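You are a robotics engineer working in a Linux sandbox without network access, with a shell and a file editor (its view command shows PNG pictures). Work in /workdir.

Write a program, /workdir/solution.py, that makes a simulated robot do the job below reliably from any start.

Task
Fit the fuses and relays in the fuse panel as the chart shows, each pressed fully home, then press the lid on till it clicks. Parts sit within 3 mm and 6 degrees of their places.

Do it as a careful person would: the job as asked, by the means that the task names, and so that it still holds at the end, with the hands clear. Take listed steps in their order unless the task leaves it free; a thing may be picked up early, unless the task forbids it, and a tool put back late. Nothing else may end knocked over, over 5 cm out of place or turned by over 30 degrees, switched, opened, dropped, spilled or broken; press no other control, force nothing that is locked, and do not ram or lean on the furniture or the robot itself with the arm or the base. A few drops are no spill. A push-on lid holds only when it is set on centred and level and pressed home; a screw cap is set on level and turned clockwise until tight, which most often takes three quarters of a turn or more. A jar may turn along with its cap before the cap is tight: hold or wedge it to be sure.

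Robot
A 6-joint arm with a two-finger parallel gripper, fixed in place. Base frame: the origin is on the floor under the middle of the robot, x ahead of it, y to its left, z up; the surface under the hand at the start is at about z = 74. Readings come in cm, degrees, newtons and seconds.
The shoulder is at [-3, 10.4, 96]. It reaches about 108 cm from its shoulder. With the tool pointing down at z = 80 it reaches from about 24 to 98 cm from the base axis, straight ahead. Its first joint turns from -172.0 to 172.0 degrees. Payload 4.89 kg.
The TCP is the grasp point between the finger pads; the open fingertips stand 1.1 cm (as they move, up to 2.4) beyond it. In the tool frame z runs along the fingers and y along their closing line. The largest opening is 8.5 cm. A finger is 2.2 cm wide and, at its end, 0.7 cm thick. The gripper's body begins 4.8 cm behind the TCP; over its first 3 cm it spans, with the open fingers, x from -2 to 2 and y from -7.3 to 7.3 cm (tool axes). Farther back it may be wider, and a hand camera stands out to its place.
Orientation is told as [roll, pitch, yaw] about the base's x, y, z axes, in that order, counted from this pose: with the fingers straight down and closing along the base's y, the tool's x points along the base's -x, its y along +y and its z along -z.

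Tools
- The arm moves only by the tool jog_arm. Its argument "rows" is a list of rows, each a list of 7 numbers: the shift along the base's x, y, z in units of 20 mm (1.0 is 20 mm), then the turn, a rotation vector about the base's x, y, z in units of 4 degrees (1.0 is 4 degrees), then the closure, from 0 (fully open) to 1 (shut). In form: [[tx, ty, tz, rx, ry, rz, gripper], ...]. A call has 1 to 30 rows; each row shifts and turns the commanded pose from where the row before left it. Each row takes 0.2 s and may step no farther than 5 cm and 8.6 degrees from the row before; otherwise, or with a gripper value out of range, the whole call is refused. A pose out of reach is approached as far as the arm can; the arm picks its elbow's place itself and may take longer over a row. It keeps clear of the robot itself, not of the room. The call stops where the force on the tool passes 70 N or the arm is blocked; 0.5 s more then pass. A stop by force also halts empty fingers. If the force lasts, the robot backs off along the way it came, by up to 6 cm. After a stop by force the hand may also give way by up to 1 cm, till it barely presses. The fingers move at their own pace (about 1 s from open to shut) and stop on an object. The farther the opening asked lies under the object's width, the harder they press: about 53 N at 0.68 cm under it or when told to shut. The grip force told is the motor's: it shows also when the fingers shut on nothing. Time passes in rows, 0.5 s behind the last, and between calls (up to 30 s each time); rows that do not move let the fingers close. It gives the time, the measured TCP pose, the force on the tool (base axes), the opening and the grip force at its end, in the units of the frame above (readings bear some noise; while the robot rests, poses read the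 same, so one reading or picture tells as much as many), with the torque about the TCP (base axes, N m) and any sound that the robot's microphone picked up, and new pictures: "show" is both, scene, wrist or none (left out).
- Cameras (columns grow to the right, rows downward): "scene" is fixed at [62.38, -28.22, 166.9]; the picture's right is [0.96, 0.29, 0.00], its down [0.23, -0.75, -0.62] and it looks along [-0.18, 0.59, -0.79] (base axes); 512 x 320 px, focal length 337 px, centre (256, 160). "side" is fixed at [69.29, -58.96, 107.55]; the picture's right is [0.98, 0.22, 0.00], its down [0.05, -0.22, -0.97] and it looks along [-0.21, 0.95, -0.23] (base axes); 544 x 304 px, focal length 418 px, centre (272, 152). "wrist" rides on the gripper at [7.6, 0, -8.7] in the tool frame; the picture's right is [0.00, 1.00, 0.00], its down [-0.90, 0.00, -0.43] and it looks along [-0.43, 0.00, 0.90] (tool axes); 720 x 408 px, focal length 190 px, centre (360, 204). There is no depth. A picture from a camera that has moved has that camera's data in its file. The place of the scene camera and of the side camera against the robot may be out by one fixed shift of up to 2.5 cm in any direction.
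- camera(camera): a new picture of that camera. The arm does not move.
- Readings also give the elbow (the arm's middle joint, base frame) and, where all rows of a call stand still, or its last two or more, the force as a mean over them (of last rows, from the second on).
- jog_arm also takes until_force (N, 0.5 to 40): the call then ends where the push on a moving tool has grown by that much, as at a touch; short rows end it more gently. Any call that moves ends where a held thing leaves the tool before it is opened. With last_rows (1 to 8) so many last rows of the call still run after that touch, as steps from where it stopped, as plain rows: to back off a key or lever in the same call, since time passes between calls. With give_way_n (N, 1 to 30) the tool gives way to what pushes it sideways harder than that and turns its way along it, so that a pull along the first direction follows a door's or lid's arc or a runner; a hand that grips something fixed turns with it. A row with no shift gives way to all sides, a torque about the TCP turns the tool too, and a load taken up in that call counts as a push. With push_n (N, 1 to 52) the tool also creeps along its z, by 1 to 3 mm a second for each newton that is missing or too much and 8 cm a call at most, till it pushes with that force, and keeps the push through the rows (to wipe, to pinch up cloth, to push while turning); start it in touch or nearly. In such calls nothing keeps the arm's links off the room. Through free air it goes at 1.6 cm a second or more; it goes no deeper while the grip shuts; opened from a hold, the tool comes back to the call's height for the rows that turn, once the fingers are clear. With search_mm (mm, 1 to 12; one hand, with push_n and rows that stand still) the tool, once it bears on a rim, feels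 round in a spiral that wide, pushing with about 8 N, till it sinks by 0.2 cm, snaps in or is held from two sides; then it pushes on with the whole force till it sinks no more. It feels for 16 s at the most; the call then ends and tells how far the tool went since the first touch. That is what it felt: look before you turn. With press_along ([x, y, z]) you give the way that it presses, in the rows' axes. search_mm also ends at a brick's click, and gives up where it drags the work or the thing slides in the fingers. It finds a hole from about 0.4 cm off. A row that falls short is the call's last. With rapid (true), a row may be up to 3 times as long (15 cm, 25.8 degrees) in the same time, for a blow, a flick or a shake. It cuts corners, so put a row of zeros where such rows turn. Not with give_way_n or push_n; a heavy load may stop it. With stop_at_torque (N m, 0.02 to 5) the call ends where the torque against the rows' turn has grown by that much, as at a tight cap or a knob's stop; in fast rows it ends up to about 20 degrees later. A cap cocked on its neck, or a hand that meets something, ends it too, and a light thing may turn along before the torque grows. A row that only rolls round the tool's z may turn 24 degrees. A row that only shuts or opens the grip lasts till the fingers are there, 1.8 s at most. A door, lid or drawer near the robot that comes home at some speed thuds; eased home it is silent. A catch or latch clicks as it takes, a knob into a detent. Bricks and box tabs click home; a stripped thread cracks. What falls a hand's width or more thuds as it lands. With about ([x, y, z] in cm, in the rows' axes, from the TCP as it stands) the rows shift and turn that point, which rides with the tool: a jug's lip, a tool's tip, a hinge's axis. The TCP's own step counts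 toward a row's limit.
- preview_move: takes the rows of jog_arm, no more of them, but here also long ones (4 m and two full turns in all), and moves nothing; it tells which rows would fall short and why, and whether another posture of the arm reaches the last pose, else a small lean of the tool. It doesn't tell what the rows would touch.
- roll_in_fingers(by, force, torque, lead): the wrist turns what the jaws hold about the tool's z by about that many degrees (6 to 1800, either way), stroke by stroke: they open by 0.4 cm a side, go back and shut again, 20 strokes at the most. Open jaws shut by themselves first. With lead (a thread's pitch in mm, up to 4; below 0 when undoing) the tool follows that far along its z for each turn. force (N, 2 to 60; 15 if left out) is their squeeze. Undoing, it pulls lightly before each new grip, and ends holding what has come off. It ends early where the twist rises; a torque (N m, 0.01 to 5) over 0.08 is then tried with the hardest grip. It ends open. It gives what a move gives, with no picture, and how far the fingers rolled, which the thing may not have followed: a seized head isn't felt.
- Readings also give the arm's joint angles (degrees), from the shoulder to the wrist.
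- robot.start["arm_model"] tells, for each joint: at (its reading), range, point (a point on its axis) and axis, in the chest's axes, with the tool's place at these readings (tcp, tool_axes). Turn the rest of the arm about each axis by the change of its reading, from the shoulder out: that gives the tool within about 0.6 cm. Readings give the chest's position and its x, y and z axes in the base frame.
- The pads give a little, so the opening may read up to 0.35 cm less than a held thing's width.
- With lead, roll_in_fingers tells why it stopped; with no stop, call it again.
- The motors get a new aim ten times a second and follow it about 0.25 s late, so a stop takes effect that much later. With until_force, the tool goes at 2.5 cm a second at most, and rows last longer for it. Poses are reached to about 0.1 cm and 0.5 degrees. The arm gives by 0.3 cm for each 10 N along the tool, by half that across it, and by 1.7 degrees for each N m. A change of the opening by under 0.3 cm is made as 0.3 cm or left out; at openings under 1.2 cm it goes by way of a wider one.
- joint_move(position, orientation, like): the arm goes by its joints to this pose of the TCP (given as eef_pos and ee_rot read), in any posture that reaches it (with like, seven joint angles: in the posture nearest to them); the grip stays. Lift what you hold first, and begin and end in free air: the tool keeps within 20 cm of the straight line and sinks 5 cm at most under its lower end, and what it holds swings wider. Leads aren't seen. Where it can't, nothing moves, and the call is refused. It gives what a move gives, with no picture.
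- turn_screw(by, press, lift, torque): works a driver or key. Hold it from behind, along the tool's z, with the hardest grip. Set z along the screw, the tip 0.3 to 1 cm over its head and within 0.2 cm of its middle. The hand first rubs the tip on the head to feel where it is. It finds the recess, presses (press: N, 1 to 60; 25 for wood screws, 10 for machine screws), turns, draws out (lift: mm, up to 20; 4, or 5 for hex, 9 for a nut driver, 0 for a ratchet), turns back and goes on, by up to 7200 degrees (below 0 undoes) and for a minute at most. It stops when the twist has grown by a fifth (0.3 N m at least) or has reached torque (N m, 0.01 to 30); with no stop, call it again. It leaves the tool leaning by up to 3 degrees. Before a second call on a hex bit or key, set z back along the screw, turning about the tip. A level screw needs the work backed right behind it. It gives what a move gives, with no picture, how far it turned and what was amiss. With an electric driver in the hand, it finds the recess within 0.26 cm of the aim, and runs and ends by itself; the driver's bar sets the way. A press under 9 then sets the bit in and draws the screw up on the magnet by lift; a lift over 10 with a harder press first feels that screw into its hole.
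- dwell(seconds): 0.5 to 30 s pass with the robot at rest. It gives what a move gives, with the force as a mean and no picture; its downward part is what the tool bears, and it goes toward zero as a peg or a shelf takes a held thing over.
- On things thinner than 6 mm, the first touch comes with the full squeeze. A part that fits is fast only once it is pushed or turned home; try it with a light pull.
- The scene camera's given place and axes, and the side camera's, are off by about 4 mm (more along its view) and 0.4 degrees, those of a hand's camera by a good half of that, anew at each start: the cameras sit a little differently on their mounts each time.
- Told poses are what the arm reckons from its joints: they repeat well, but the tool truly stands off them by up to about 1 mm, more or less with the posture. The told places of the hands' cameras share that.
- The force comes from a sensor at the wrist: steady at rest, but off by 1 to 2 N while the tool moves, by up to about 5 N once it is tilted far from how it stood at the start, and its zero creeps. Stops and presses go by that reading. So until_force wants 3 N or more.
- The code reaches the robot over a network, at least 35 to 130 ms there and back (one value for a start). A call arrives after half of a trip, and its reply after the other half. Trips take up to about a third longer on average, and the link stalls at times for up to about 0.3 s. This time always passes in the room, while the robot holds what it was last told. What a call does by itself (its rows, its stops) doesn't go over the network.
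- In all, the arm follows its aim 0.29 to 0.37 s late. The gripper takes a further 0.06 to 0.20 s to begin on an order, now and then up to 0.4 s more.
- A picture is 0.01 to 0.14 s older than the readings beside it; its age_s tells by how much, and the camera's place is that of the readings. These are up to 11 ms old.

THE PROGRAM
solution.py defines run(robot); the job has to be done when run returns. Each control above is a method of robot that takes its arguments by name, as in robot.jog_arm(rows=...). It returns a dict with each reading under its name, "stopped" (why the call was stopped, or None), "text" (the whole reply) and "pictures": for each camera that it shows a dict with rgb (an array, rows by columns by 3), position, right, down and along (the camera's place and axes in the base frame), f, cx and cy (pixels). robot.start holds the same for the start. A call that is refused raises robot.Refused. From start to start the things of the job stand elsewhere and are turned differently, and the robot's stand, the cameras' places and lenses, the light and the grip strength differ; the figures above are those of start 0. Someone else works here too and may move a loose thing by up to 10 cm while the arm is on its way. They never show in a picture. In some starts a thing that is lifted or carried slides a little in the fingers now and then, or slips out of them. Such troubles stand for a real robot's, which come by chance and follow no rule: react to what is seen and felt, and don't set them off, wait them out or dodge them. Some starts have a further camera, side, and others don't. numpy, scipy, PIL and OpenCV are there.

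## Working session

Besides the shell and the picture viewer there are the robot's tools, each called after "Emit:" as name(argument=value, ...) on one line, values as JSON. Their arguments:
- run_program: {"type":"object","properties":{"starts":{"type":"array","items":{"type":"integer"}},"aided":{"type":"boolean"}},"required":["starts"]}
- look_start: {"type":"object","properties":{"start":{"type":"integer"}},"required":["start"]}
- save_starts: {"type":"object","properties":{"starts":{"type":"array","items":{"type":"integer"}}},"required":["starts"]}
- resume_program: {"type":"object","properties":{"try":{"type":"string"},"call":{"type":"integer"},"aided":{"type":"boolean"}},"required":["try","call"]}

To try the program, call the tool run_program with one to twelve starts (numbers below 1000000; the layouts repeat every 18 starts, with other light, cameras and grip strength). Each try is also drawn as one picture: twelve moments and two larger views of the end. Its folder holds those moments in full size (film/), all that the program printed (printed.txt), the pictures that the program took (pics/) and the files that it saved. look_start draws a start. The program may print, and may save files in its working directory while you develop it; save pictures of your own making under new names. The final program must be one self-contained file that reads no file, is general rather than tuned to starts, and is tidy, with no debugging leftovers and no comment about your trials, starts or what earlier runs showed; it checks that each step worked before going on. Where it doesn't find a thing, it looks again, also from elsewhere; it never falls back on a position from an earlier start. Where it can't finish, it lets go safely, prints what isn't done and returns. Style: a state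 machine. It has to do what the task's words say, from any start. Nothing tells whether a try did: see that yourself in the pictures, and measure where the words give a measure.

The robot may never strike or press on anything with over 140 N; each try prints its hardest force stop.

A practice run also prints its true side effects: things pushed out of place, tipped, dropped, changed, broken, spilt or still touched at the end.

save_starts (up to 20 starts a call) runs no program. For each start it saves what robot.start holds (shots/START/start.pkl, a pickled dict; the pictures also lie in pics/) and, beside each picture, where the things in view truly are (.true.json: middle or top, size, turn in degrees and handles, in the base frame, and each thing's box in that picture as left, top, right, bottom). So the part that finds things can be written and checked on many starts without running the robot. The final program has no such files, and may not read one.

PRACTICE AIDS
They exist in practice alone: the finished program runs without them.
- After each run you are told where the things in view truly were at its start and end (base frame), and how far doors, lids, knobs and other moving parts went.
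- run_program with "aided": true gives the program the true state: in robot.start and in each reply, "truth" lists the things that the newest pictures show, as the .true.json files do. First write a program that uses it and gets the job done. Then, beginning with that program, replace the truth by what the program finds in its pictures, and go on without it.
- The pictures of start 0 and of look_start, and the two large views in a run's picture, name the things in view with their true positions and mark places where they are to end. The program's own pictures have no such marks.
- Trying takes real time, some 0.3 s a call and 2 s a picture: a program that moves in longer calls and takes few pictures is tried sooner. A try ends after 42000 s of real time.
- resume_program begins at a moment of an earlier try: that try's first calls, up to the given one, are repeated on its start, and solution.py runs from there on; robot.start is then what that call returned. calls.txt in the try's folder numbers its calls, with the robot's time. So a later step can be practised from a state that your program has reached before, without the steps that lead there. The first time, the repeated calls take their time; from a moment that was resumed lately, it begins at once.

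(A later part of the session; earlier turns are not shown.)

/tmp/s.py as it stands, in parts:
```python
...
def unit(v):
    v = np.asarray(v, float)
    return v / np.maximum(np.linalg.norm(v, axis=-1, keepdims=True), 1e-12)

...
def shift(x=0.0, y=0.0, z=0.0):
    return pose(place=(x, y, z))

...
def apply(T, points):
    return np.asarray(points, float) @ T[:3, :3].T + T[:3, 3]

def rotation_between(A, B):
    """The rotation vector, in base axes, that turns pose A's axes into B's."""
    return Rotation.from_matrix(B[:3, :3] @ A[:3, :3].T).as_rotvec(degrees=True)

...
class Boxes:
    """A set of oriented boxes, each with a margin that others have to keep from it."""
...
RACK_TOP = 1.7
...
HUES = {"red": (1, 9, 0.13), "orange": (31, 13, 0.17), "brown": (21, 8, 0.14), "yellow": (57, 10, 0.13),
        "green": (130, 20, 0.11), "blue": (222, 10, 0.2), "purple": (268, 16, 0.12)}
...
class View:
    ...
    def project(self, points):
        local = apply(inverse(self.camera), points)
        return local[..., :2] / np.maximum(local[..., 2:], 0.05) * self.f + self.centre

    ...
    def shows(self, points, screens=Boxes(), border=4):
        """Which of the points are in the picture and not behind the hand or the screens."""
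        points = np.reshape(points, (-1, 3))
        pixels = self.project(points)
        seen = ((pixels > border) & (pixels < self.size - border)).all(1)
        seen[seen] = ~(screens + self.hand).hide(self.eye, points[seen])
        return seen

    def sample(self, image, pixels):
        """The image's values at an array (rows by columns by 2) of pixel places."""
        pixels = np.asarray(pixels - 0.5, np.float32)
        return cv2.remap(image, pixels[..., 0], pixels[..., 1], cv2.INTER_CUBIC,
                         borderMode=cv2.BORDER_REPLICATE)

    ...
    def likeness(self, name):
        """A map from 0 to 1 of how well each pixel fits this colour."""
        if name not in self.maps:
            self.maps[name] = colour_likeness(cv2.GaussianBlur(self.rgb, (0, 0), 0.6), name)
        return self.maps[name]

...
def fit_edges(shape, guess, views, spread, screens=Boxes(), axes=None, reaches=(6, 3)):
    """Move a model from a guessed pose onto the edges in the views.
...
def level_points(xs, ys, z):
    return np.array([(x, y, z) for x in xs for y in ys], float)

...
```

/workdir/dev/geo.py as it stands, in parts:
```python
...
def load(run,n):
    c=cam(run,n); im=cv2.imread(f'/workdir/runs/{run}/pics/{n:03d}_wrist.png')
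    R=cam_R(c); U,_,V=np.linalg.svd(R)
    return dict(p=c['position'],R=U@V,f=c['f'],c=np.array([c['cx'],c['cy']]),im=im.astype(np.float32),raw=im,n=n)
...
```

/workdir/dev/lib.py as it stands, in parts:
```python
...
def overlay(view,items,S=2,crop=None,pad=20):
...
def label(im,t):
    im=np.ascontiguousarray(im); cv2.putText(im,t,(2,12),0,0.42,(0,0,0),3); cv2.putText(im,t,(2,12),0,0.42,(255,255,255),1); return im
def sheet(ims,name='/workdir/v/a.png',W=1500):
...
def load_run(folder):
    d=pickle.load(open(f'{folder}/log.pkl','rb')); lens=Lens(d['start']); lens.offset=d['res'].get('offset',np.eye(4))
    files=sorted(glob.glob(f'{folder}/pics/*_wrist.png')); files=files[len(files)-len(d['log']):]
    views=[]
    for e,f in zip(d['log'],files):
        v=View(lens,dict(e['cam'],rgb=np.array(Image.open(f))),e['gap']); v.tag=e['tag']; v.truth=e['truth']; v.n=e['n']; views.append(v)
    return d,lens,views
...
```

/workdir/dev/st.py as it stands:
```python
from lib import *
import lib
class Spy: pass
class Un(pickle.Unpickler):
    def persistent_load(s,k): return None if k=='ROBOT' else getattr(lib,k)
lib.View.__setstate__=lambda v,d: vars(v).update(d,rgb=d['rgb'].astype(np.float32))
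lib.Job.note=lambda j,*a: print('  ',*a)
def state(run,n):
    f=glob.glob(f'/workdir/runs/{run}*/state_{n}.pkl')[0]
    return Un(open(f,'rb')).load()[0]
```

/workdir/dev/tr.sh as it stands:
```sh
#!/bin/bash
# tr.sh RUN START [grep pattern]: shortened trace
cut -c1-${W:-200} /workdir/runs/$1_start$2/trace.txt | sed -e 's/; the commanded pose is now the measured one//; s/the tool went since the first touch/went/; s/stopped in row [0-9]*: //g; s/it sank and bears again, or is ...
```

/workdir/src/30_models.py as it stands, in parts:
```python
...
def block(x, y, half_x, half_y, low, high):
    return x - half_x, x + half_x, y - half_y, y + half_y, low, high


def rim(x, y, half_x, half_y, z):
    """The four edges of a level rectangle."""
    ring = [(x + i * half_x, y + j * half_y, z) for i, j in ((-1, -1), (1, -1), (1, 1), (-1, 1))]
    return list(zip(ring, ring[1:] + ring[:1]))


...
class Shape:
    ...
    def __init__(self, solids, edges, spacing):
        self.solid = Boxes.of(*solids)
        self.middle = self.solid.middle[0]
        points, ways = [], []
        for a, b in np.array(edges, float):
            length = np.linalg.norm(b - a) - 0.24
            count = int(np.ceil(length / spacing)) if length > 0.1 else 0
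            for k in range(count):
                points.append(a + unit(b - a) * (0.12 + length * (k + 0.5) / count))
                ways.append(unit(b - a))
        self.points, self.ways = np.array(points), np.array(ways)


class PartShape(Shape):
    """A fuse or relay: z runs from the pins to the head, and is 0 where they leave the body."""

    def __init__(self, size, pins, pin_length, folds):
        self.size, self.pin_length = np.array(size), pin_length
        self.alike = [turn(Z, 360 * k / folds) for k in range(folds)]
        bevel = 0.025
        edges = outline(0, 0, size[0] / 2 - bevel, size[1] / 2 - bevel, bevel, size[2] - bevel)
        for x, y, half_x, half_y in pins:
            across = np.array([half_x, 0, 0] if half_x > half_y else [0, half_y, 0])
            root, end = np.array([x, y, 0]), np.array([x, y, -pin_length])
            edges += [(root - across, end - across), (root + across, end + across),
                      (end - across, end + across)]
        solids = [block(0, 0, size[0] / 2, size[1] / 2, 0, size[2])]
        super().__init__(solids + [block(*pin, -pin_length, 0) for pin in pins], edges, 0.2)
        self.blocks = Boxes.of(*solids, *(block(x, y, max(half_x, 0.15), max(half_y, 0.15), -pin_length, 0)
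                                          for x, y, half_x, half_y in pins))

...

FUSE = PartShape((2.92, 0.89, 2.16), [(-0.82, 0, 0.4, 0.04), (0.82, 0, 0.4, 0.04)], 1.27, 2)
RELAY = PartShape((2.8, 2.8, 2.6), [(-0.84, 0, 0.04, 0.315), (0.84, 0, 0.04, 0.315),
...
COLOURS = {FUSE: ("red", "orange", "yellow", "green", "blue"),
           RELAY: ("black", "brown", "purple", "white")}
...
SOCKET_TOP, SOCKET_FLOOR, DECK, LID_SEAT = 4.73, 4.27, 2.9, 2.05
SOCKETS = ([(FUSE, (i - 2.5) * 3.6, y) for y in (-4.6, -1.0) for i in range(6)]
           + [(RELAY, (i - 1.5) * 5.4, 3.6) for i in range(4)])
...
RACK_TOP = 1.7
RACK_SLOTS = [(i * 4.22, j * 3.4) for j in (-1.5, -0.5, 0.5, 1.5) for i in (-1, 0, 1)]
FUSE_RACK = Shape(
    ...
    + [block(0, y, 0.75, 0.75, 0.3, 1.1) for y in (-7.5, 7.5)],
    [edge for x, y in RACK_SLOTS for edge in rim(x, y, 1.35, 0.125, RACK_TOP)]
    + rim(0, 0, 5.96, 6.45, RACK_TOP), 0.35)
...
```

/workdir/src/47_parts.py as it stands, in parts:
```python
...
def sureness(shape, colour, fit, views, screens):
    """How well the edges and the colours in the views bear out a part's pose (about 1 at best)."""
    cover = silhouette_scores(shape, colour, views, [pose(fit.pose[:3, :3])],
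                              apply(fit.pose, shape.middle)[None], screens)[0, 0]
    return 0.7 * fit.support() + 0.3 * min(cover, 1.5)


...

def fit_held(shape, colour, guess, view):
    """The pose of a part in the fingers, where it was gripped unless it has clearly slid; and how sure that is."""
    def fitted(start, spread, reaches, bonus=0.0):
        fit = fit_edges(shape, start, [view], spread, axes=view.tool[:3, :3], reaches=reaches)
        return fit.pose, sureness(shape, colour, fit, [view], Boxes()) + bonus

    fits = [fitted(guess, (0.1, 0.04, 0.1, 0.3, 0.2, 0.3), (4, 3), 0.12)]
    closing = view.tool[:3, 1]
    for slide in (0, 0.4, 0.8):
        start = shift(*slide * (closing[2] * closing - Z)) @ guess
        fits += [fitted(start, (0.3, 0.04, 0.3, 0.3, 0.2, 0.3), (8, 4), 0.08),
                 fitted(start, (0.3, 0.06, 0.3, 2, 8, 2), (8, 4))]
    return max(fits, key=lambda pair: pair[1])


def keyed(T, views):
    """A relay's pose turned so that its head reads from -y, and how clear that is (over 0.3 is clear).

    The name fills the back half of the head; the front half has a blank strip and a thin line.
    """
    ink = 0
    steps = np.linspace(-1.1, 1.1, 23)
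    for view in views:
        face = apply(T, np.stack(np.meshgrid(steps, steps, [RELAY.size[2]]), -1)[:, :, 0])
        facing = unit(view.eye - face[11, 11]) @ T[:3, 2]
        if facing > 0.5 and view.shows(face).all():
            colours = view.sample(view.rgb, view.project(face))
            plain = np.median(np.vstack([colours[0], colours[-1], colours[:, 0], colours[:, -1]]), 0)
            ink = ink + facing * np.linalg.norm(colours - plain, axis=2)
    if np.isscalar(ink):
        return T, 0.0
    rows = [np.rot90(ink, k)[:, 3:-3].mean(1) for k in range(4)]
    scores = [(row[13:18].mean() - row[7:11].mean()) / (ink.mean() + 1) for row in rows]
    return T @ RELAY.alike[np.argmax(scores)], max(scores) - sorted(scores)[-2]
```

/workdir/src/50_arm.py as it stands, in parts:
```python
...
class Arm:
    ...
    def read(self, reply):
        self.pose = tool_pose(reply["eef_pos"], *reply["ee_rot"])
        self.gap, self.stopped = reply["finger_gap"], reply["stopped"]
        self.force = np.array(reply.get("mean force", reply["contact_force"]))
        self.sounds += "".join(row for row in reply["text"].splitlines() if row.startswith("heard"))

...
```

```bash
cd /workdir && for s in 2 8; do echo == $s; dev/tr.sh 012 $s | grep -v -E "refit|choose|inspect|take|key|line up|mark|^ call [0-9]+ touch" | sed -n '7,$p'; done
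```

```text
== 2
 survey [('green fuse', np.float64(0.92), [8.6, 13.8, 0.4]), ('orange fuse', np.float64(0.93), [16.7, 12.9, 0.4]), ('yellow fuse', np.float64(0.94), [24.7, -13.4, 0.4]), ('yellow fuse', np.float64(
 grasp lay 0 3.67 0.89 0.0
47 pic 21 t 114.4 lay red fuse set 0 mv 1
 blocked: the arm fell short
48 pic 21 t 119.0 recover red fuse set 0 mv 1
50 pic 21 t 121.6 put_back red fuse set 1 mv 1
 grasp lay 2 4.63 0.41 0.94
 call 65 the held thing left the tool [-1.67 4.93 -14.5 ]
 blocked: the held thing left the tool
65 pic 23 t 154.9 recover red fuse set 2 mv 2
66 pic 23 t 155.8 dropped red fuse set 3 mv 2
67 pic 23 t 157.7 search red fuse set 3 mv 2
 search 0.8 [-2.88 11.28 0.45]
81 pic 30 t 194.2 search red fuse set 1 mv 0
 search 0.8 [15.52 -19.89 0.43]
 grasp stand 0 4.12 -0.78 40.46
96 pic 35 t 227.5 stand red fuse set 2 mv 1
 hold [-0.03 0. 0.01] [0.01 0.04 0.01] 0.78 2.87
 rack touch [-0.01 0.04 0.92]
 call 102 went: [0.14, -0.22, -1.14] | SANK [3.06 0.83 5
 rack [0.28 0. -0.22] [3.06 0.83 5.5 ]
 grasp insert 1 2.09 1.72 0.0
114 pic 38 t 275.2 insert red fuse set 2 mv 2
 hold [0.04 -0. 0.03] [-0.04 -0.01 -0.01] 0.64 0.88
 touch [0. 0.03 1.15]
 call 120 went: [0.01, 0.01, -0.88] | heard: snap | SANK
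 sought [-0.06 0.05 0.03] [-1.45 0.14 9.15] heard: snap
 pushed [-0.06 0.05 0.03] [-1.45 0.14 9.15] heard: snap
122 pic 39 t 294.3 confirm red fuse set 2 mv 2
 seated red fuse 0.75 0.13
 grasp lay 0 4.12 1.27 0.0
133 pic 42 t 318.7 lay orange fuse set 0 mv 1
 hold [-0.03 -0.04 0.09] [-0.01 0.01 -0.03] 0.85 2.87
 grasp stand 0 4.12 -0.61 40.47
149 pic 45 t 356.8 stand orange fuse set 0 mv 2
 hold [-0.05 0. -0.02] [0.02 0.05 -0.02] 0.84 2.87
 rack touch [0.02 0.02 0.9 ]
 call 154 went: [0.21, -0.18, -1.11] | SANK [-3.29 -3.3 
 rack [0.32 0.04 -0.22] [-3.29 -3.3 6.89]
 grasp insert 1 2.09 1.72 0.0
165 pic 48 t 394.5 insert orange fuse set 0 mv 3
 hold [0.04 -0.04 0.01] [-0.03 -0.02 0.02] 0.75 0.88
 touch [-0.02 -0.01 1. ]
 call 170 went: [-0.01, 0.13, -0.57] | heard: snap | SANK; the commanded pose is now the measured on
 sought [-0.05 0.01 0.01] [-1.18 -1.73 8.13] heard: snap
 pushed [-0.05 0.01 0.01] [-1.18 -1.73 8.13] heard: snap
172 pic 49 t 414.8 confirm orange fuse set 0 mv 3
 seated orange fuse 0.8 0.2
 grasp lay 0 4.0 1.8 0.01
183 pic 52 t 440.8 lay black relay set 0 mv 1
 hold [-0.01 -0.02 0.04] [0.02 -0.09 0.02] 0.73 2.81
 grasp stand 0 4.0 1.14 40.64
198 pic 55 t 474.0 stand black relay set 0 mv 2
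 hold [-0.02 0. 0.06] [-0.01 0.03 0.03] 0.61 2.81
 grasp insert 1 4.0 1.69 0.81
214 pic 58 t 510.4 insert black relay set 0 mv 3
 hold [-0.02 -0.04 0.08] [-0.07 -0.01 0.01] 0.77 2.81
 touch [-0.02 -0.02 1.19]
 call 220 went: [0.09, 0.12, -0.75] | SANK [-1.03 -1.61 
 sought [-0.05 0.13 0.46] [-1.03 -1.61 9. ] 
 call 221 heard: snap [-7.7 -7.4 35. ]
 pushed [-0.04 0.14 0.04] [-7.7 -7.4 35. ] heard: snap
== 8
 survey [('red fuse', np.float64(0.87), [16.5, 3.0, 0.4]), ('brown relay', np.float64(0.81), [-1.5, -14.5, 1.4]), ('green fuse', np.float64(0.81), [11.6, -10.9, 0.4]), ('red fuse', np.float64(0.8),
 grasp stand 0 4.0 1.12 50.85
47 pic 21 t 111.2 stand purple relay set 0 mv 1
 call 48 the held thing left the tool [0.84 -0.97 2.2 ]
 blocked: the held thing left the tool
48 pic 21 t 117.0 recover purple relay set 0 mv 1
49 pic 21 t 118.0 dropped purple relay set 1 mv 1
50 pic 21 t 119.9 search purple relay set 1 mv 1
 search 0.81 [-8. -18.06 1.4 ]
 grasp stand 0 4.0 1.04 40.97
65 pic 26 t 152.9 stand purple relay set 2 mv 2
 hold [0. 0.02 0.02] [0.04 0.05 -0.01] 0.74 2.81
 grasp insert 0 4.0 1.79 1.31
80 pic 29 t 187.2 insert purple relay set 2 mv 3
 hold [0.01 0.02 -0. ] [-0. -0.02 0.02] 0.65 2.81
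 touch [0.02 -0.03 1.07]
 call 86 went: [0.09, -0.22, -0.71] | heard: snap | SANK
 sought [0.05 -0.08 0.23] [0.06 0.02 9.93] heard: snap
 pushed [0.05 -0.08 0.23] [0.06 0.02 9.93] heard: snap
88 pic 30 t 218.2 confirm purple relay set 2 mv 3
 seated purple relay 0.64 0.12
 grasp lay 0 4.0 1.58 19.52
102 pic 34 t 255.7 lay black relay set 0 mv 1
 hold [-0.16 0.04 0.59] [0. -0.02 0.06] 0.78 2.81
 grasp stand 0 4.0 1.09 50.26
118 pic 37 t 296.5 stand black relay set 0 mv 2
 hold [-0.06 0.01 0.01] [-0.03 -0. 0.05] 0.62 2.81
 grasp insert 1 4.0 1.68 1.31
134 pic 40 t 334.2 insert black relay set 0 mv 3
 hold [-0.05 0.02 0.08] [0.05 0.04 -0.07] 0.68 2.81
 touch [-0.01 0.02 1.1 ]
 call 140 went: [-0.05, -0.01, -1.06] | heard: snap | SANK; the commanded pose is now the measured o
 sought [-0.06 -0.07 0.04] [-1.6 -0.6 10.31] heard: snap
 pushed [-0.06 -0.07 0.04] [-1.6 -0.6 10.31] heard: snap
142 pic 41 t 354.8 confirm black relay set 0 mv 3
 seated black relay 0.7 0.18
 grasp lay 0 4.12 1.15 0.0
153 pic 44 t 380.9 lay green fuse set 0 mv 1
 hold [0.03 0. 0.06] [0.01 0. -0. ] 0.67 2.93
 grasp stand 0 4.12 -0.73 40.69
170 pic 47 t 421.2 stand green fuse set 0 mv 2
 hold [-0.42 0.01 0.56] [-0. 0.06 0.03] 0.61 2.87
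 rack [0.11 0. 0.24] [0.9 1.2 2. ]
 grasp insert 1 2.09 1.66 19.68
186 pic 50 t 460.9 insert green fuse set 0 mv 3
 hold [-0.01 0.03 0.02] [0.08 -0. -0.02] 0.63 0.87
 touch [0.04 0.04 1.21]
 call 192 went: [-0.16, 0.09, -1.25] | heard: snap | SANK; the commanded pose is now the measured on
 sought [-0.21 -0.03 -0.05] [-1.39 0.83 9.37] heard: snap
 pushed [-0.21 -0.03 -0.05] [-1.39 0.83 9.37] heard: snap
194 pic 51 t 482.9 confirm green fuse set 0 mv 3
 seated green fuse 0.66 0.2
 grasp lay 0 4.12 1.2 0.0
205 pic 54 t 508.5 lay red fuse set 0 mv 1
 hold [0.1 0.01 0.16] [-0. 0.02 0.03] 0.62 2.87
```

```bash
cd /workdir/dev && cat > v1.py <<'E'
from lib import *
ims=[]
for r in ('012_start0','012_start2','012_start8'):
    d,lens,V=load_run('/workdir/runs/'+r)
    for e,v in zip(d['log'],V):
        if v.tag in('stand','insert') and (abs(v.gap-2.89)<0.04 or v.gap<1.2):
            c=v.project(apply(v.tool,(0,0,2.2))).astype(int)
            im=np.ascontiguousarray(v.rgb[c[1]-45:c[1]+45,c[0]-45:c[0]+45,::-1]).astype(np.uint8)
            ims.append(label(cv2.resize(im,None,fx=4,fy=4,interpolation=cv2.INTER_CUBIC),f"{r[-1]} {e['pic']} {v.tag}"))
sheet(ims)
E
python3 v1.py
```

```text
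(no output)
```

View /workdir/v/a.png

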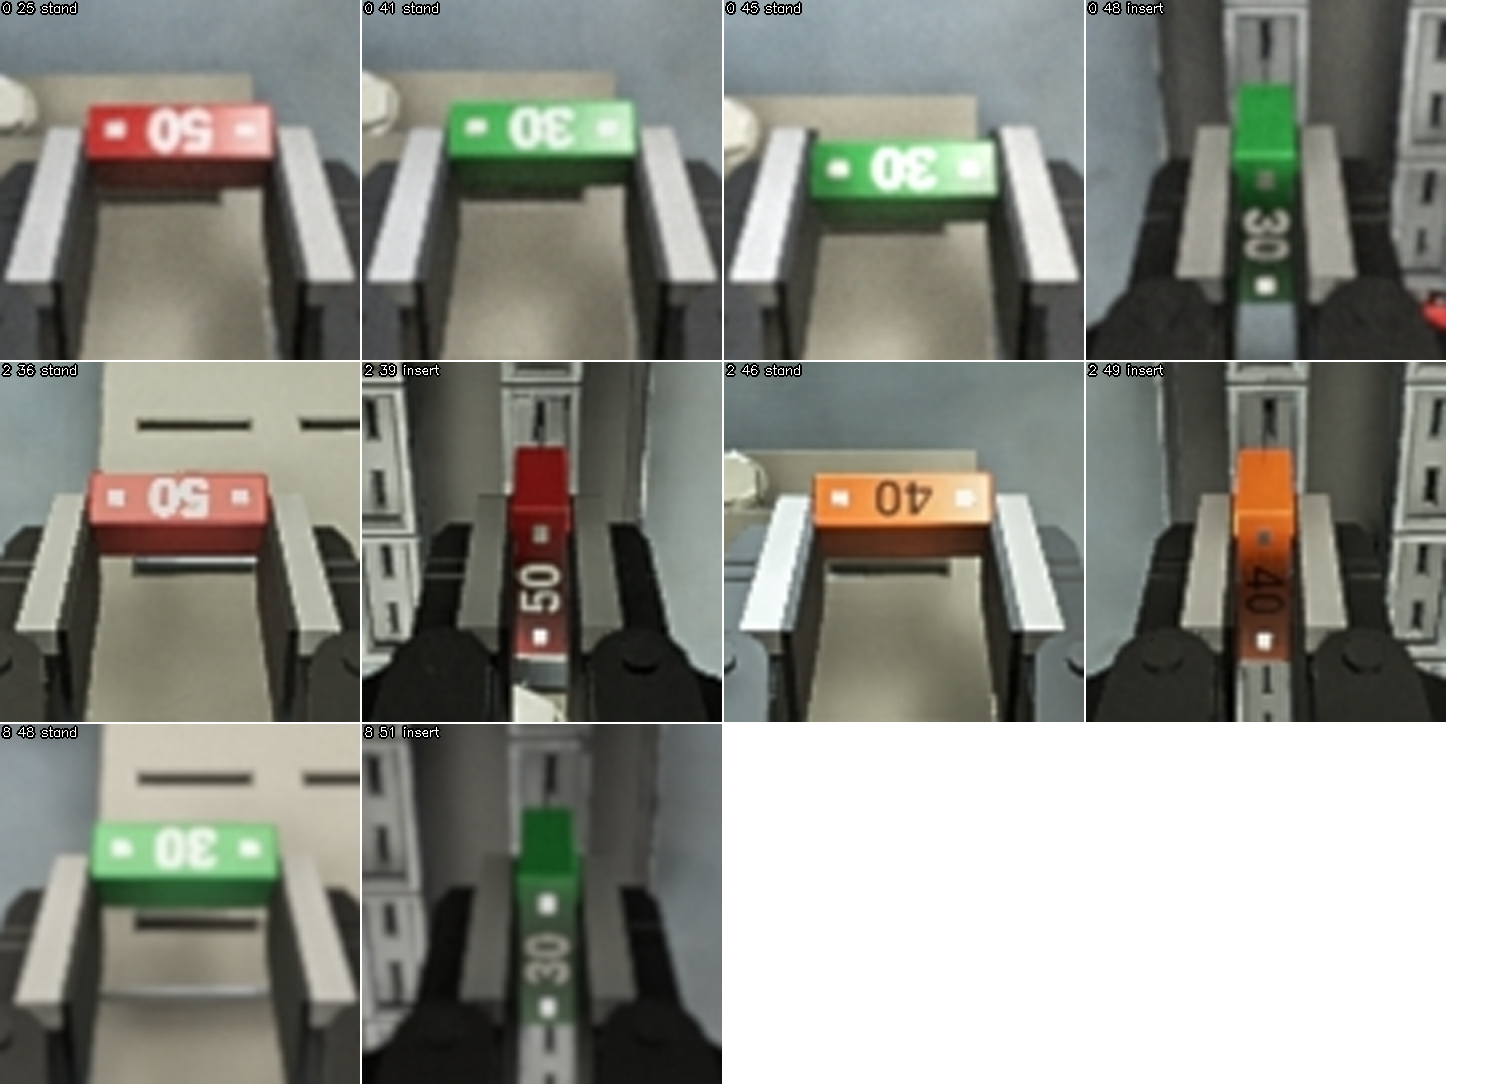

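```bash
cd /workdir/dev && cat > v2.py <<'E'
from lib import *
ims=[]
for r in ('012_start0','012_start2','012_start8'):
    d,lens,V=load_run('/workdir/runs/'+r); P=d['res']['panel']
    xs=np.arange(17,33,0.04); ys=np.arange(8,-8,-0.04)
    pts=apply(P,np.stack(np.meshgrid(xs,ys,[RACK_TOP]),-1)[:,:,0])
    c=apply(P,(25,0,1.7))
    vs=sorted([v for v in V if v.gap>8 and v.shows(apply(P,level_points((19,31),(-6,6),1.7))).all()],key=lambda v:np.linalg.norm(v.eye-c))[:4]
    for v in vs:
        im=v.sample(v.rgb,v.project(pts)); g=im.mean(2)
        # slot ends
        out=[]
        for j in (-1.5,1.5):
            row=np.argmin(abs(ys-j*3.4)); prof=g[row-1:row+2].mean(0); base=g[row+12:row+16].mean(0)
            dk=(prof/base); lo=np.percentile(dk[(xs>19.5)&(xs<30.5)],15); m=dk<(1+lo)/2
            e=xs[1:][np.diff(m.astype(int))!=0]; out.append(e[(e>19.3)&(e<30.7)]-25)
        print(r,np.linalg.norm(v.eye-c).round(),*out)
    ims.append(np.clip(im,0,255).astype(np.uint8)[...,::-1])
sheet(ims)
E
python3 v2.py
```

```text
012_start0 18.0 [-5.12 -2.48 -1.32  1.28  2.48  5.12] [-5.12 -2.52 -1.28  1.24  2.48  5.08]
012_start0 19.0 [-5.08 -2.52 -1.24  1.36  2.56  5.2 ] [-5.08 -2.56 -1.24  1.32  2.56  5.12]
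012_start0 21.0 [-5.08 -2.44 -1.24  1.24  2.6   5.04] [-5.08 -2.52 -1.28  1.24  2.56  5.04]
012_start0 22.0 [-5.24 -2.08 -1.32  1.32  2.52  5.08] [-5.12 -2.52 -1.32  1.28  2.56  5.08]
012_start2 20.0 [-5.08 -2.52 -1.28  1.28  2.52  5.12] [-5.12 -2.48 -1.32  1.28  2.48  5.12]
012_start2 23.0 [-1.28  1.28  2.52  5.08] [-5.08 -2.44 -1.28  1.36  2.56  5.16]
012_start2 28.0 [-5.08 -2.4  -1.28  1.32  2.52  5.16] [-5.08 -2.48 -1.28  1.36  2.52  5.12]
012_start2 29.0 [-5.08 -2.68 -0.6   0.08  1.88  5.  ] [-5.12 -2.52 -1.2   1.2   2.6   5.  ]
012_start8 23.0 [-5.08 -1.52 -1.4   1.28  2.56  5.  ] [-5.12 -2.48 -1.28  1.24  2.48  5.08]
012_start8 27.0 [-5.04 -2.44 -1.28  1.28  2.52  5.04] [-5.08 -2.48 -1.28  1.32  2.52  5.04]
012_start8 28.0 [-5.08 -2.56 -1.28  1.2   2.52  4.96] [-5.12 -2.56 -1.32  1.24  2.48  5.08]
012_start8 30.0 [-5.   -2.52 -1.16  1.2   2.64  4.96] [-5.08 -2.6  -1.24  1.16  2.56  4.92]
```

View /workdir/v/a.png

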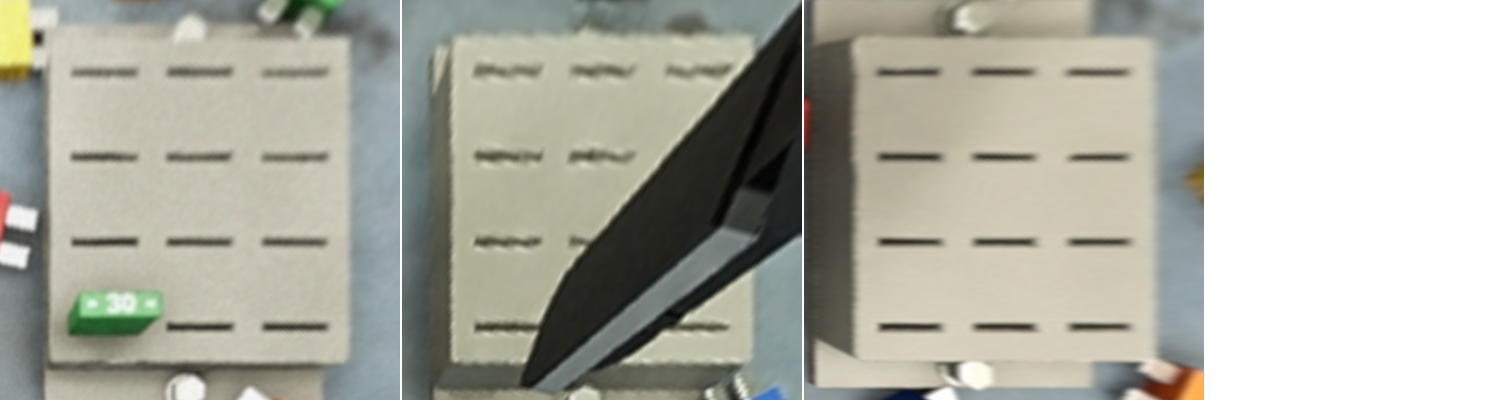

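```bash
cd /workdir && sed -i 's/(i \* 4.22, j \* 3.4)/(i * 3.8, j * 3.4)/; s/rim(x, y, 1.35, 0.125, RACK_TOP)/rim(x, y, 1.3, 0.125, RACK_TOP)/' src/30_models.py && cd dev && cat > v3.py <<'E'
from lib import *
ims=[]
for r,pic,col in (('012_start0',24,'red'),('012_start0',47,'green'),('012_start2',38,'red'),('012_start2',48,'orange'),('012_start8',47,'green'),('012_start8',50,'green')):
    d,lens,V=load_run('/workdir/runs/'+r)
    v=V[pic-1]; v=[w for e,w in zip(d['log'],V) if e['pic']==pic+1][0]
    c=v.project(apply(v.tool,(0,0,2.2))).astype(int)
    rgb=v.rgb[c[1]-35:c[1]+35,c[0]-30:c[0]+30]
    h=cv2.cvtColor(np.float32([[[HUES[col][0],1,1]]]),cv2.COLOR_HSV2RGB)[0,0]; h=unit(h-h.mean())
    t=rgb@h
    for im in (rgb[...,::-1],np.repeat((t*2+60)[...,None],3,2),np.repeat((t/(rgb.mean(2)+15)*170+60)[...,None],3,2)):
        ims.append(cv2.resize(np.clip(im,0,255).astype(np.uint8),None,fx=4,fy=4,interpolation=cv2.INTER_CUBIC))
sheet(ims)
E
python3 v3.py
```

```text
(no output)
```

View /workdir/v/a.png

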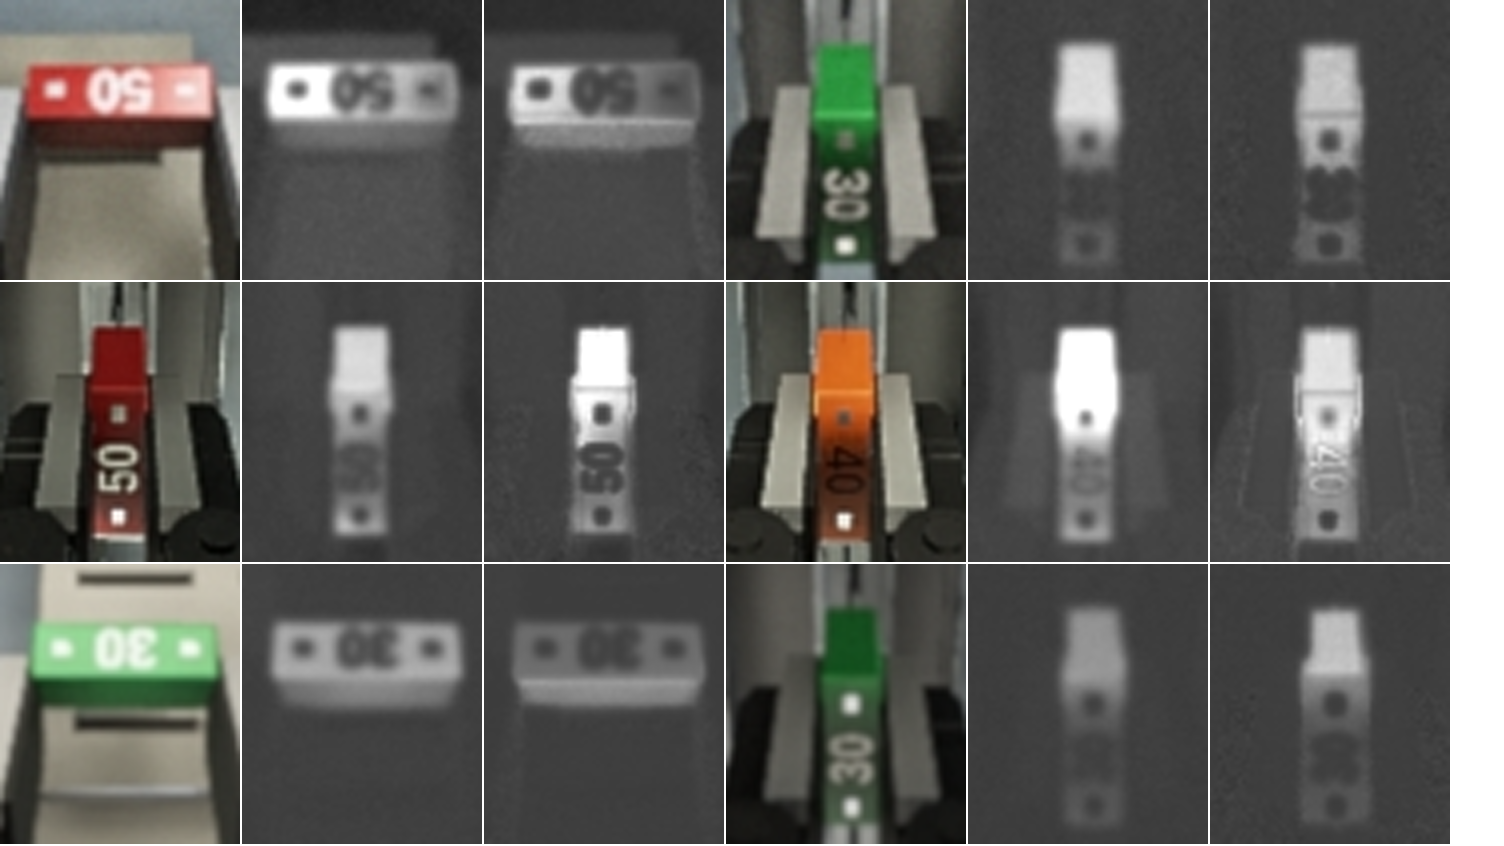

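```bash
cd /workdir && python3 - <<'P'
def sub(f, a, b, n=1):
    s=open(f).read(); assert s.count(a)>=1, (f,a); open(f,'w').write(s.replace(a,b) if n==0 else s.replace(a,b,n))
sub('src/30_models.py','''            length = np.linalg.norm(b - a) - 0.24
            count = int(np.ceil(length / spacing)) if length > 0.1 else 0
''','''            length = np.linalg.norm(b - a) - 0.24
            count = int(np.ceil(length / spacing)) if length > 0.04 else 0
''')
sub('src/30_models.py','def __init__(self, size, pins, pin_length, folds):','def __init__(self, size, pins, pin_length, folds, dots=()):')
sub('src/30_models.py','''        solids = [block(0, 0, size[0] / 2''','''        for x, y, z in dots:
            edges += 3 * rim(x, y, 0.15, 0.15, z)
        solids = [block(0, 0, size[0] / 2''')
sub('src/30_models.py','FUSE = PartShape((2.92, 0.89, 2.16), [(-0.82, 0, 0.4, 0.04), (0.82, 0, 0.4, 0.04)], 1.27, 2)','TEST_DOTS = np.array([(-1.02, 0, 2.16), (1.02, 0, 2.16)])\nFUSE = PartShape((2.92, 0.89, 2.16), [(-0.82, 0, 0.4, 0.04), (0.82, 0, 0.4, 0.04)], 1.27, 2, TEST_DOTS)')
s=open('src/47_parts.py').read()
a=s.index('def fit_held('); b=s.index('def keyed(')
s=s[:a]+'''def onto_dots(colour, T, view):
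    """A held fuse's pose shifted onto the two bare test dots on its head, and how clear they are (0 to 1)."""
    hue = cv2.cvtColor(np.float32([[(HUES[colour][0], 1, 1)]]), cv2.COLOR_HSV2RGB)[0, 0]
    tint = cv2.GaussianBlur(np.float32(view.rgb @ unit(hue - hue.mean())), (0, 0), 0.6)
    probes = apply(T, TEST_DOTS[:, None] + 0.3 * np.array([0 * X, X, -X, Y, -Y]))
    slides = np.array(list(itertools.product(np.arange(-1.2, 1.21, 0.04), (-0.06, 0, 0.06), np.arange(-0.8, 1.5, 0.05))))
    slides = slides @ view.tool[:3, :3].T
    values = view.sample(tint, view.project(slides[:, None] + probes.reshape(-1, 3))).reshape(-1, 2, 5)
    ring = np.sort(values[..., 1:], axis=2)
    dips = ((ring[..., :2].mean(2) - values[..., 0]) / (abs(ring).mean(2) + 15)).min(1)
    best = np.argmax(dips - 0.04 * np.linalg.norm(slides, axis=1))
    return shift(*slides[best]) @ T, dips[best]


def fit_held(shape, colour, guess, view):
    """The pose of a part in the fingers, which may have slid down from the guess; and how sure that is."""
    def fitted(start, spread, reaches, bonus=0.0):
        fit = fit_edges(shape, start, [view], spread, axes=view.tool[:3, :3], reaches=reaches)
        return fit.pose, sureness(shape, colour, fit, [view], Boxes()) + bonus

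    if shape is FUSE and guess[:3, 2] @ unit(view.eye - guess[:3, 3]) > 0.6:
        start, clear = onto_dots(colour, guess, view)
        if clear > 0.1:
            return fitted(start, (0.08, 0.04, 0.1, 0.2, 0.2, 0.2), (), 0.1)
    fits = [fitted(guess, (0.1, 0.04, 0.1, 0.3, 0.2, 0.3), (4, 3), 0.12)]
    closing = view.tool[:3, 1]
    for slide in (0, 0.4, 0.8):
        start = shift(*slide * (closing[2] * closing - Z)) @ guess
        fits += [fitted(start, (0.3, 0.04, 0.3, 0.3, 0.2, 0.3), (8, 4), 0.08),
                 fitted(start, (0.3, 0.06, 0.3, 2, 8, 2), (8, 4))]
    return max(fits, key=lambda pair: pair[1])


'''+s[b:]
open('src/47_parts.py','w').write(s)
P
cd dev && cat > v4.py <<'E'
from lib import *
ims=[]
for r in ('012_start0','012_start2','012_start8'):
    d,lens,V=load_run('/workdir/runs/'+r); P=d['res']['panel']
    for e,v in zip(d['log'],V):
        if v.tag in('stand','insert') and (abs(v.gap-2.89)<0.04 or v.gap<1.2):
            tip=apply(v.tool,(0,0,2))
            if v.tag=='stand': c=[P@shift(25+x*4.22/3.8,y,RACK_TOP+.35+2.2) for x,y in RACK_SLOTS]
            else: c=[P@shift(x,y,SOCKET_FLOOR+1.27+1.5) for _,x,y in SOCKETS]
            g=min(c,key=lambda T:np.linalg.norm(T[:3,3]-tip))
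            px=v.project(apply(g,(0,0,2.16)))
            col=max(COLOURS[FUSE],key=lambda c:v.likeness(c)[int(px[1])-12:int(px[1])+12,int(px[0])-12:int(px[0])+12].mean())
            t=time.time(); S,clear=onto_dots(col,g,v); T,sure=fit_held(FUSE,col,g,v)
            print(r,e['pic'],v.tag,col,(S-g)[:3,3]@v.tool[:3,:3],round(clear,2),(T-g)[:3,3]@v.tool[:3,:3],rotation_between(g,T)@v.tool[:3,:3],round(sure,2),round(time.time()-t,2))
            ims.append(label(overlay(v,[(FUSE,T,(255,0,255))],5,True,8),f"{r[-1]} {e['pic']}"))
sheet(ims)
E
python3 v4.py
```

```text
012_start0 25 stand red [-0.04  0.06 -0.1 ] 0.43 [-0.06  0.04 -0.03] [-0.01  0.02 -0.  ] 0.61 0.03
012_start0 41 stand green [ 0.04 -0.   -0.15] 0.49 [ 0.02 -0.01 -0.1 ] [ 0.01  0.01 -0.02] 0.54 0.02
012_start0 45 stand green [-0.12  0.06  0.05] 0.49 [-0.15  0.04  0.09] [-0.    0.01 -0.01] 0.6 0.02
012_start0 48 insert green [-0.24 -0.06  0.2 ] 0.3 [-0.24 -0.02  0.2 ] [0.02 0.01 0.01] 0.55 0.03
012_start2 36 stand red [-0.28  0.06  0.25] 0.57 [-0.29  0.08  0.27] [0.01 0.03 0.01] 0.78 0.03
012_start2 39 insert red [0.   0.06 0.2 ] 0.43 [-0.01  0.09  0.17] [ 0.    0.02 -0.  ] 0.64 0.03
012_start2 46 stand orange [-0.08 -0.06  0.05] 0.55 [-0.09 -0.07  0.07] [-0.    0.04 -0.01] 0.85 0.02
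012_start2 49 insert orange [-0.2  -0.06  0.3 ] 0.43 [-0.19 -0.08  0.25] [-0.    0.    0.01] 0.69 0.03
012_start8 48 stand green [-0.2   0.06  0.35] 0.17 [-0.2   0.16  0.36] [0.02 0.05 0.04] 0.65 0.03
012_start8 51 insert red [-0.16 -0.   -0.2 ] 0.02 [ 0.02 -0.09  0.05] [-0.01  0.01 -0.06] 0.51 0.07
```

View /workdir/v/a.png

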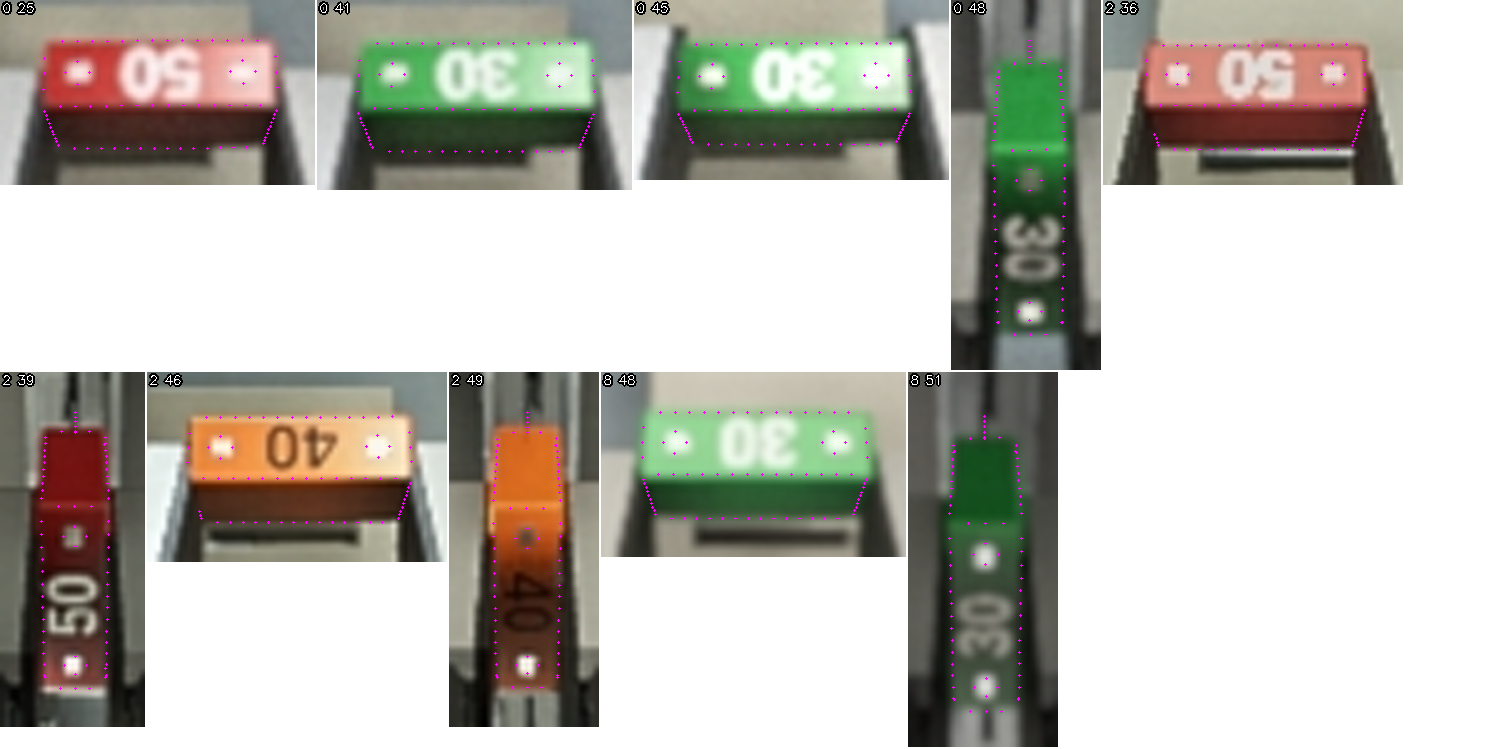

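```bash
cd /workdir/dev && cat > v5.py <<'E'
from lib import *
from st import *
# dots of seated fuses, seen in the confirm pictures
for r in ('012_start0','012_start2','012_start8'):
    d,lens,V=load_run('/workdir/runs/'+r); P=d['res']['panel']
    for e,v in zip(d['log'],V):
        if v.tag=='confirm':
            for _,x,y in SOCKETS[:12]:
                T=P@shift(x,y,SOCKET_FLOOR); xs=np.arange(-1.8,1.8,0.02); ys=np.arange(-.7,.7,0.02)
                pts=apply(T,np.stack(np.meshgrid(xs,ys,[2.16]),-1)[:,:,0])
                if not v.shows(pts[::20,::20]).all(): continue
                im=v.sample(v.rgb,v.project(pts))
                if np.ptp(im[25:45,20:30].mean((0,1)))<40: continue
                g=im.min(2); out=[]
                for s in(-1,1):
                    m=(abs(xs-s*1.0)<.3)[None]&(abs(ys)<.32)[:,None]; w=np.maximum(g-(g[m].min()+g[m].max())/2,0)*m
                    out+= [(w*xs).sum()/w.sum(),(w*ys[:,None]).sum()/w.sum(),np.sqrt((w>0).sum())*.02]
                print(r,e['pic'],(x,y),np.array(out),round((out[3]-out[0])/2,3))
E
python3 v5.py
```

```text
012_start0 49 (5.4, -4.6) [-1.04  0.08  0.27  1.    0.09  0.28] 1.023
012_start2 40 (-5.4, -4.6) [-1.    0.02  0.28  1.02  0.02  0.27] 1.008
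012_start2 50 (-5.4, -4.6) [-1.03  0.05  0.26  0.97  0.04  0.28] 0.997
012_start2 50 (1.8, -4.6) [-1.08  0.04  0.31  0.94  0.09  0.27] 1.008
012_start8 52 (5.4, -4.6) [-0.96  0.06  0.28  1.05  0.05  0.28] 1.006
```

```bash
cd /workdir/dev && cat > v6.py <<'E'
import pickle,sys,glob,numpy as np
for r in sorted(glob.glob(f'/workdir/runs/{sys.argv[1]}_start*')):
    d=pickle.load(open(r+'/log.pkl','rb')); P=d['res']['panel']; last={}
    for e in d['log']:
        for t in e['truth'] or []:
            if t['centre'][2]>78.5: last[t['name'],round(t['centre'][0]),round(t['centre'][1])]=t
    print(r[-10:],'table',P[2,3].round(2))
    for t in last.values(): print('  ',t['name'],((np.array(t['centre'])-P[:3,3])@P[:3,:3]).round(2),t['centre'][2],{k:v for k,v in t.items() if k in('size','tilt','yaw')})
E
python3 v6.py 012; cd ..; dev/tr.sh 012 2 | sed -n '9,45p'
```

```text
012_start0 table 74.02
   red fuse [20.8  -5.04  4.69] 78.7 {'size': [2.9, 0.9, 3.4], 'yaw': -45.0, 'tilt': 1}
   green fuse [20.8  -5.04  4.69] 78.7 {'size': [2.9, 0.9, 3.4], 'yaw': -45.0, 'tilt': 0}
   green fuse [ 5.46 -4.54  4.89] 78.9 {'size': [2.9, 0.9, 3.4], 'yaw': -45.0, 'tilt': 0}
   brown relay [ -9.75 -14.93   4.98] 79.0 {'size': [2.8, 2.8, 3.8], 'yaw': 141.0, 'tilt': 4}
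   brown relay [-2.67  3.59  5.18] 79.2 {'size': [2.8, 2.8, 3.8], 'yaw': -45.0, 'tilt': 3}
012_start2 table 74.04
   red fuse [20.79 -1.66  4.56] 78.6 {'size': [2.9, 0.9, 3.4], 'yaw': 135.0, 'tilt': 1}
   red fuse [-5.44 -4.57  4.86] 78.9 {'size': [2.9, 0.9, 3.4], 'yaw': -45.0, 'tilt': 0}
   orange fuse [20.79 -5.06  4.66] 78.7 {'size': [2.9, 0.9, 3.4], 'yaw': -45.0, 'tilt': 1}
   orange fuse [ 1.7  -4.64  7.66] 81.7 {'size': [2.9, 0.9, 3.4], 'yaw': -45.0, 'tilt': 0}
   orange fuse [ 1.77 -4.57  4.86] 78.9 {'size': [2.9, 0.9, 3.4], 'yaw': -45.0, 'tilt': 1}
   black relay [-32.03 -15.05   4.76] 78.8 {'size': [2.8, 2.8, 3.8], 'yaw': 162.0, 'tilt': 1}
   black relay [-8.13  3.49  7.67] 81.7 {'size': [2.8, 2.8, 3.8], 'yaw': -45.0, 'tilt': 1}
012_start8 table 74.02
   purple relay [-10.04 -14.96   4.98] 79.0 {'size': [2.8, 2.8, 3.8], 'yaw': 125.0, 'tilt': 1}
   purple relay [2.79 3.61 5.28] 79.3 {'size': [2.8, 2.8, 3.8], 'yaw': -45.0, 'tilt': 4}
   black relay [ 13.98 -22.93   4.58] 78.6 {'size': [2.8, 2.8, 3.8], 'yaw': 100.0, 'tilt': 2}
   black relay [-8.17  3.7   5.08] 79.1 {'size': [2.8, 2.8, 3.8], 'yaw': -45.0, 'tilt': 1}
   green fuse [20.88 -5.05  4.78] 78.8 {'size': [2.9, 0.9, 3.4], 'yaw': 135.0, 'tilt': 1}
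   green fuse [ 5.39 -4.53  4.88] 78.9 {'size': [2.9, 0.9, 3.4], 'yaw': -45.0, 'tilt': 0}
38 pic 19 t 79.2 inspect red fuse set 0 mv 0
 refit 1 0.95 0.92 [-2.35 11.16 0.29] [0.99 0.14 -0.02]
40 pic 20 t 98.3 take red fuse set 0 mv 0
 refit 2 0.9 0.93 [-2.36 11.13 0.45] [0.99 0.13 -0. ]
 grasp lay 0 3.67 0.89 0.0
47 pic 21 t 114.4 lay red fuse set 0 mv 1
 blocked: the arm fell short
48 pic 21 t 119.0 recover red fuse set 0 mv 1
50 pic 21 t 121.6 put_back red fuse set 1 mv 1
 call 53 touch [-0.2 -0.6 1. ]
56 pic 21 t 134.4 choose
56 pic 21 t 134.4 inspect red fuse set 2 mv 1
 refit 1 0.96 0.96 [-2.21 11.16 0.18] [0.99 0.15 -0. ]
58 pic 22 t 139.1 take red fuse set 2 mv 1
 refit 2 0.97 0.93 [-2.18 11.14 0.24] [0.99 0.14 -0. ]
 grasp lay 2 4.63 0.41 0.94
 call 65 the held thing left the tool [-1.67 4.93 -14.5 ]
 blocked: the held thing left the tool
65 pic 23 t 154.9 recover red fuse set 2 mv 2
66 pic 23 t 155.8 dropped red fuse set 3 mv 2
67 pic 23 t 157.7 search red fuse set 3 mv 2
 search 0.8 [-2.88 11.28 0.45]
73 pic 26 t 170.1 choose
73 pic 26 t 170.1 inspect red fuse set 0 mv 0
 refit 1 1.02 0.99 [12.19 -12.59 0.27] [0.98 0.19 -0.02]
75 pic 27 t 174.4 take red fuse set 0 mv 0
 refit 2 0.47 -0.11 [12.13 -12.54 0.58] [0.91 0.14 0.38]
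77 pic 28 t 182.2 choose
77 pic 28 t 182.2 inspect red fuse set 1 mv 0
 refit 1 -0.09 -0.09 [11.15 -13.41 1.45] [-0.23 -0.97 -0. ]
 refit 2 -0.16 -0.14 [11.19 -13.08 1.45] [-1. -0.06 0. ]
81 pic 30 t 194.2 search red fuse set 1 mv 0
 search 0.8 [15.52 -19.89 0.43]
87 pic 33 t 207.0 choose
87 pic 33 t 207.0 inspect red fuse set 2 mv 0
 refit 1 0.96 0.96 [15.48 -19.82 0.23] [0.98 0.2 -0.06]
89 pic 34 t 211.2 take red fuse set 2 mv 0
```

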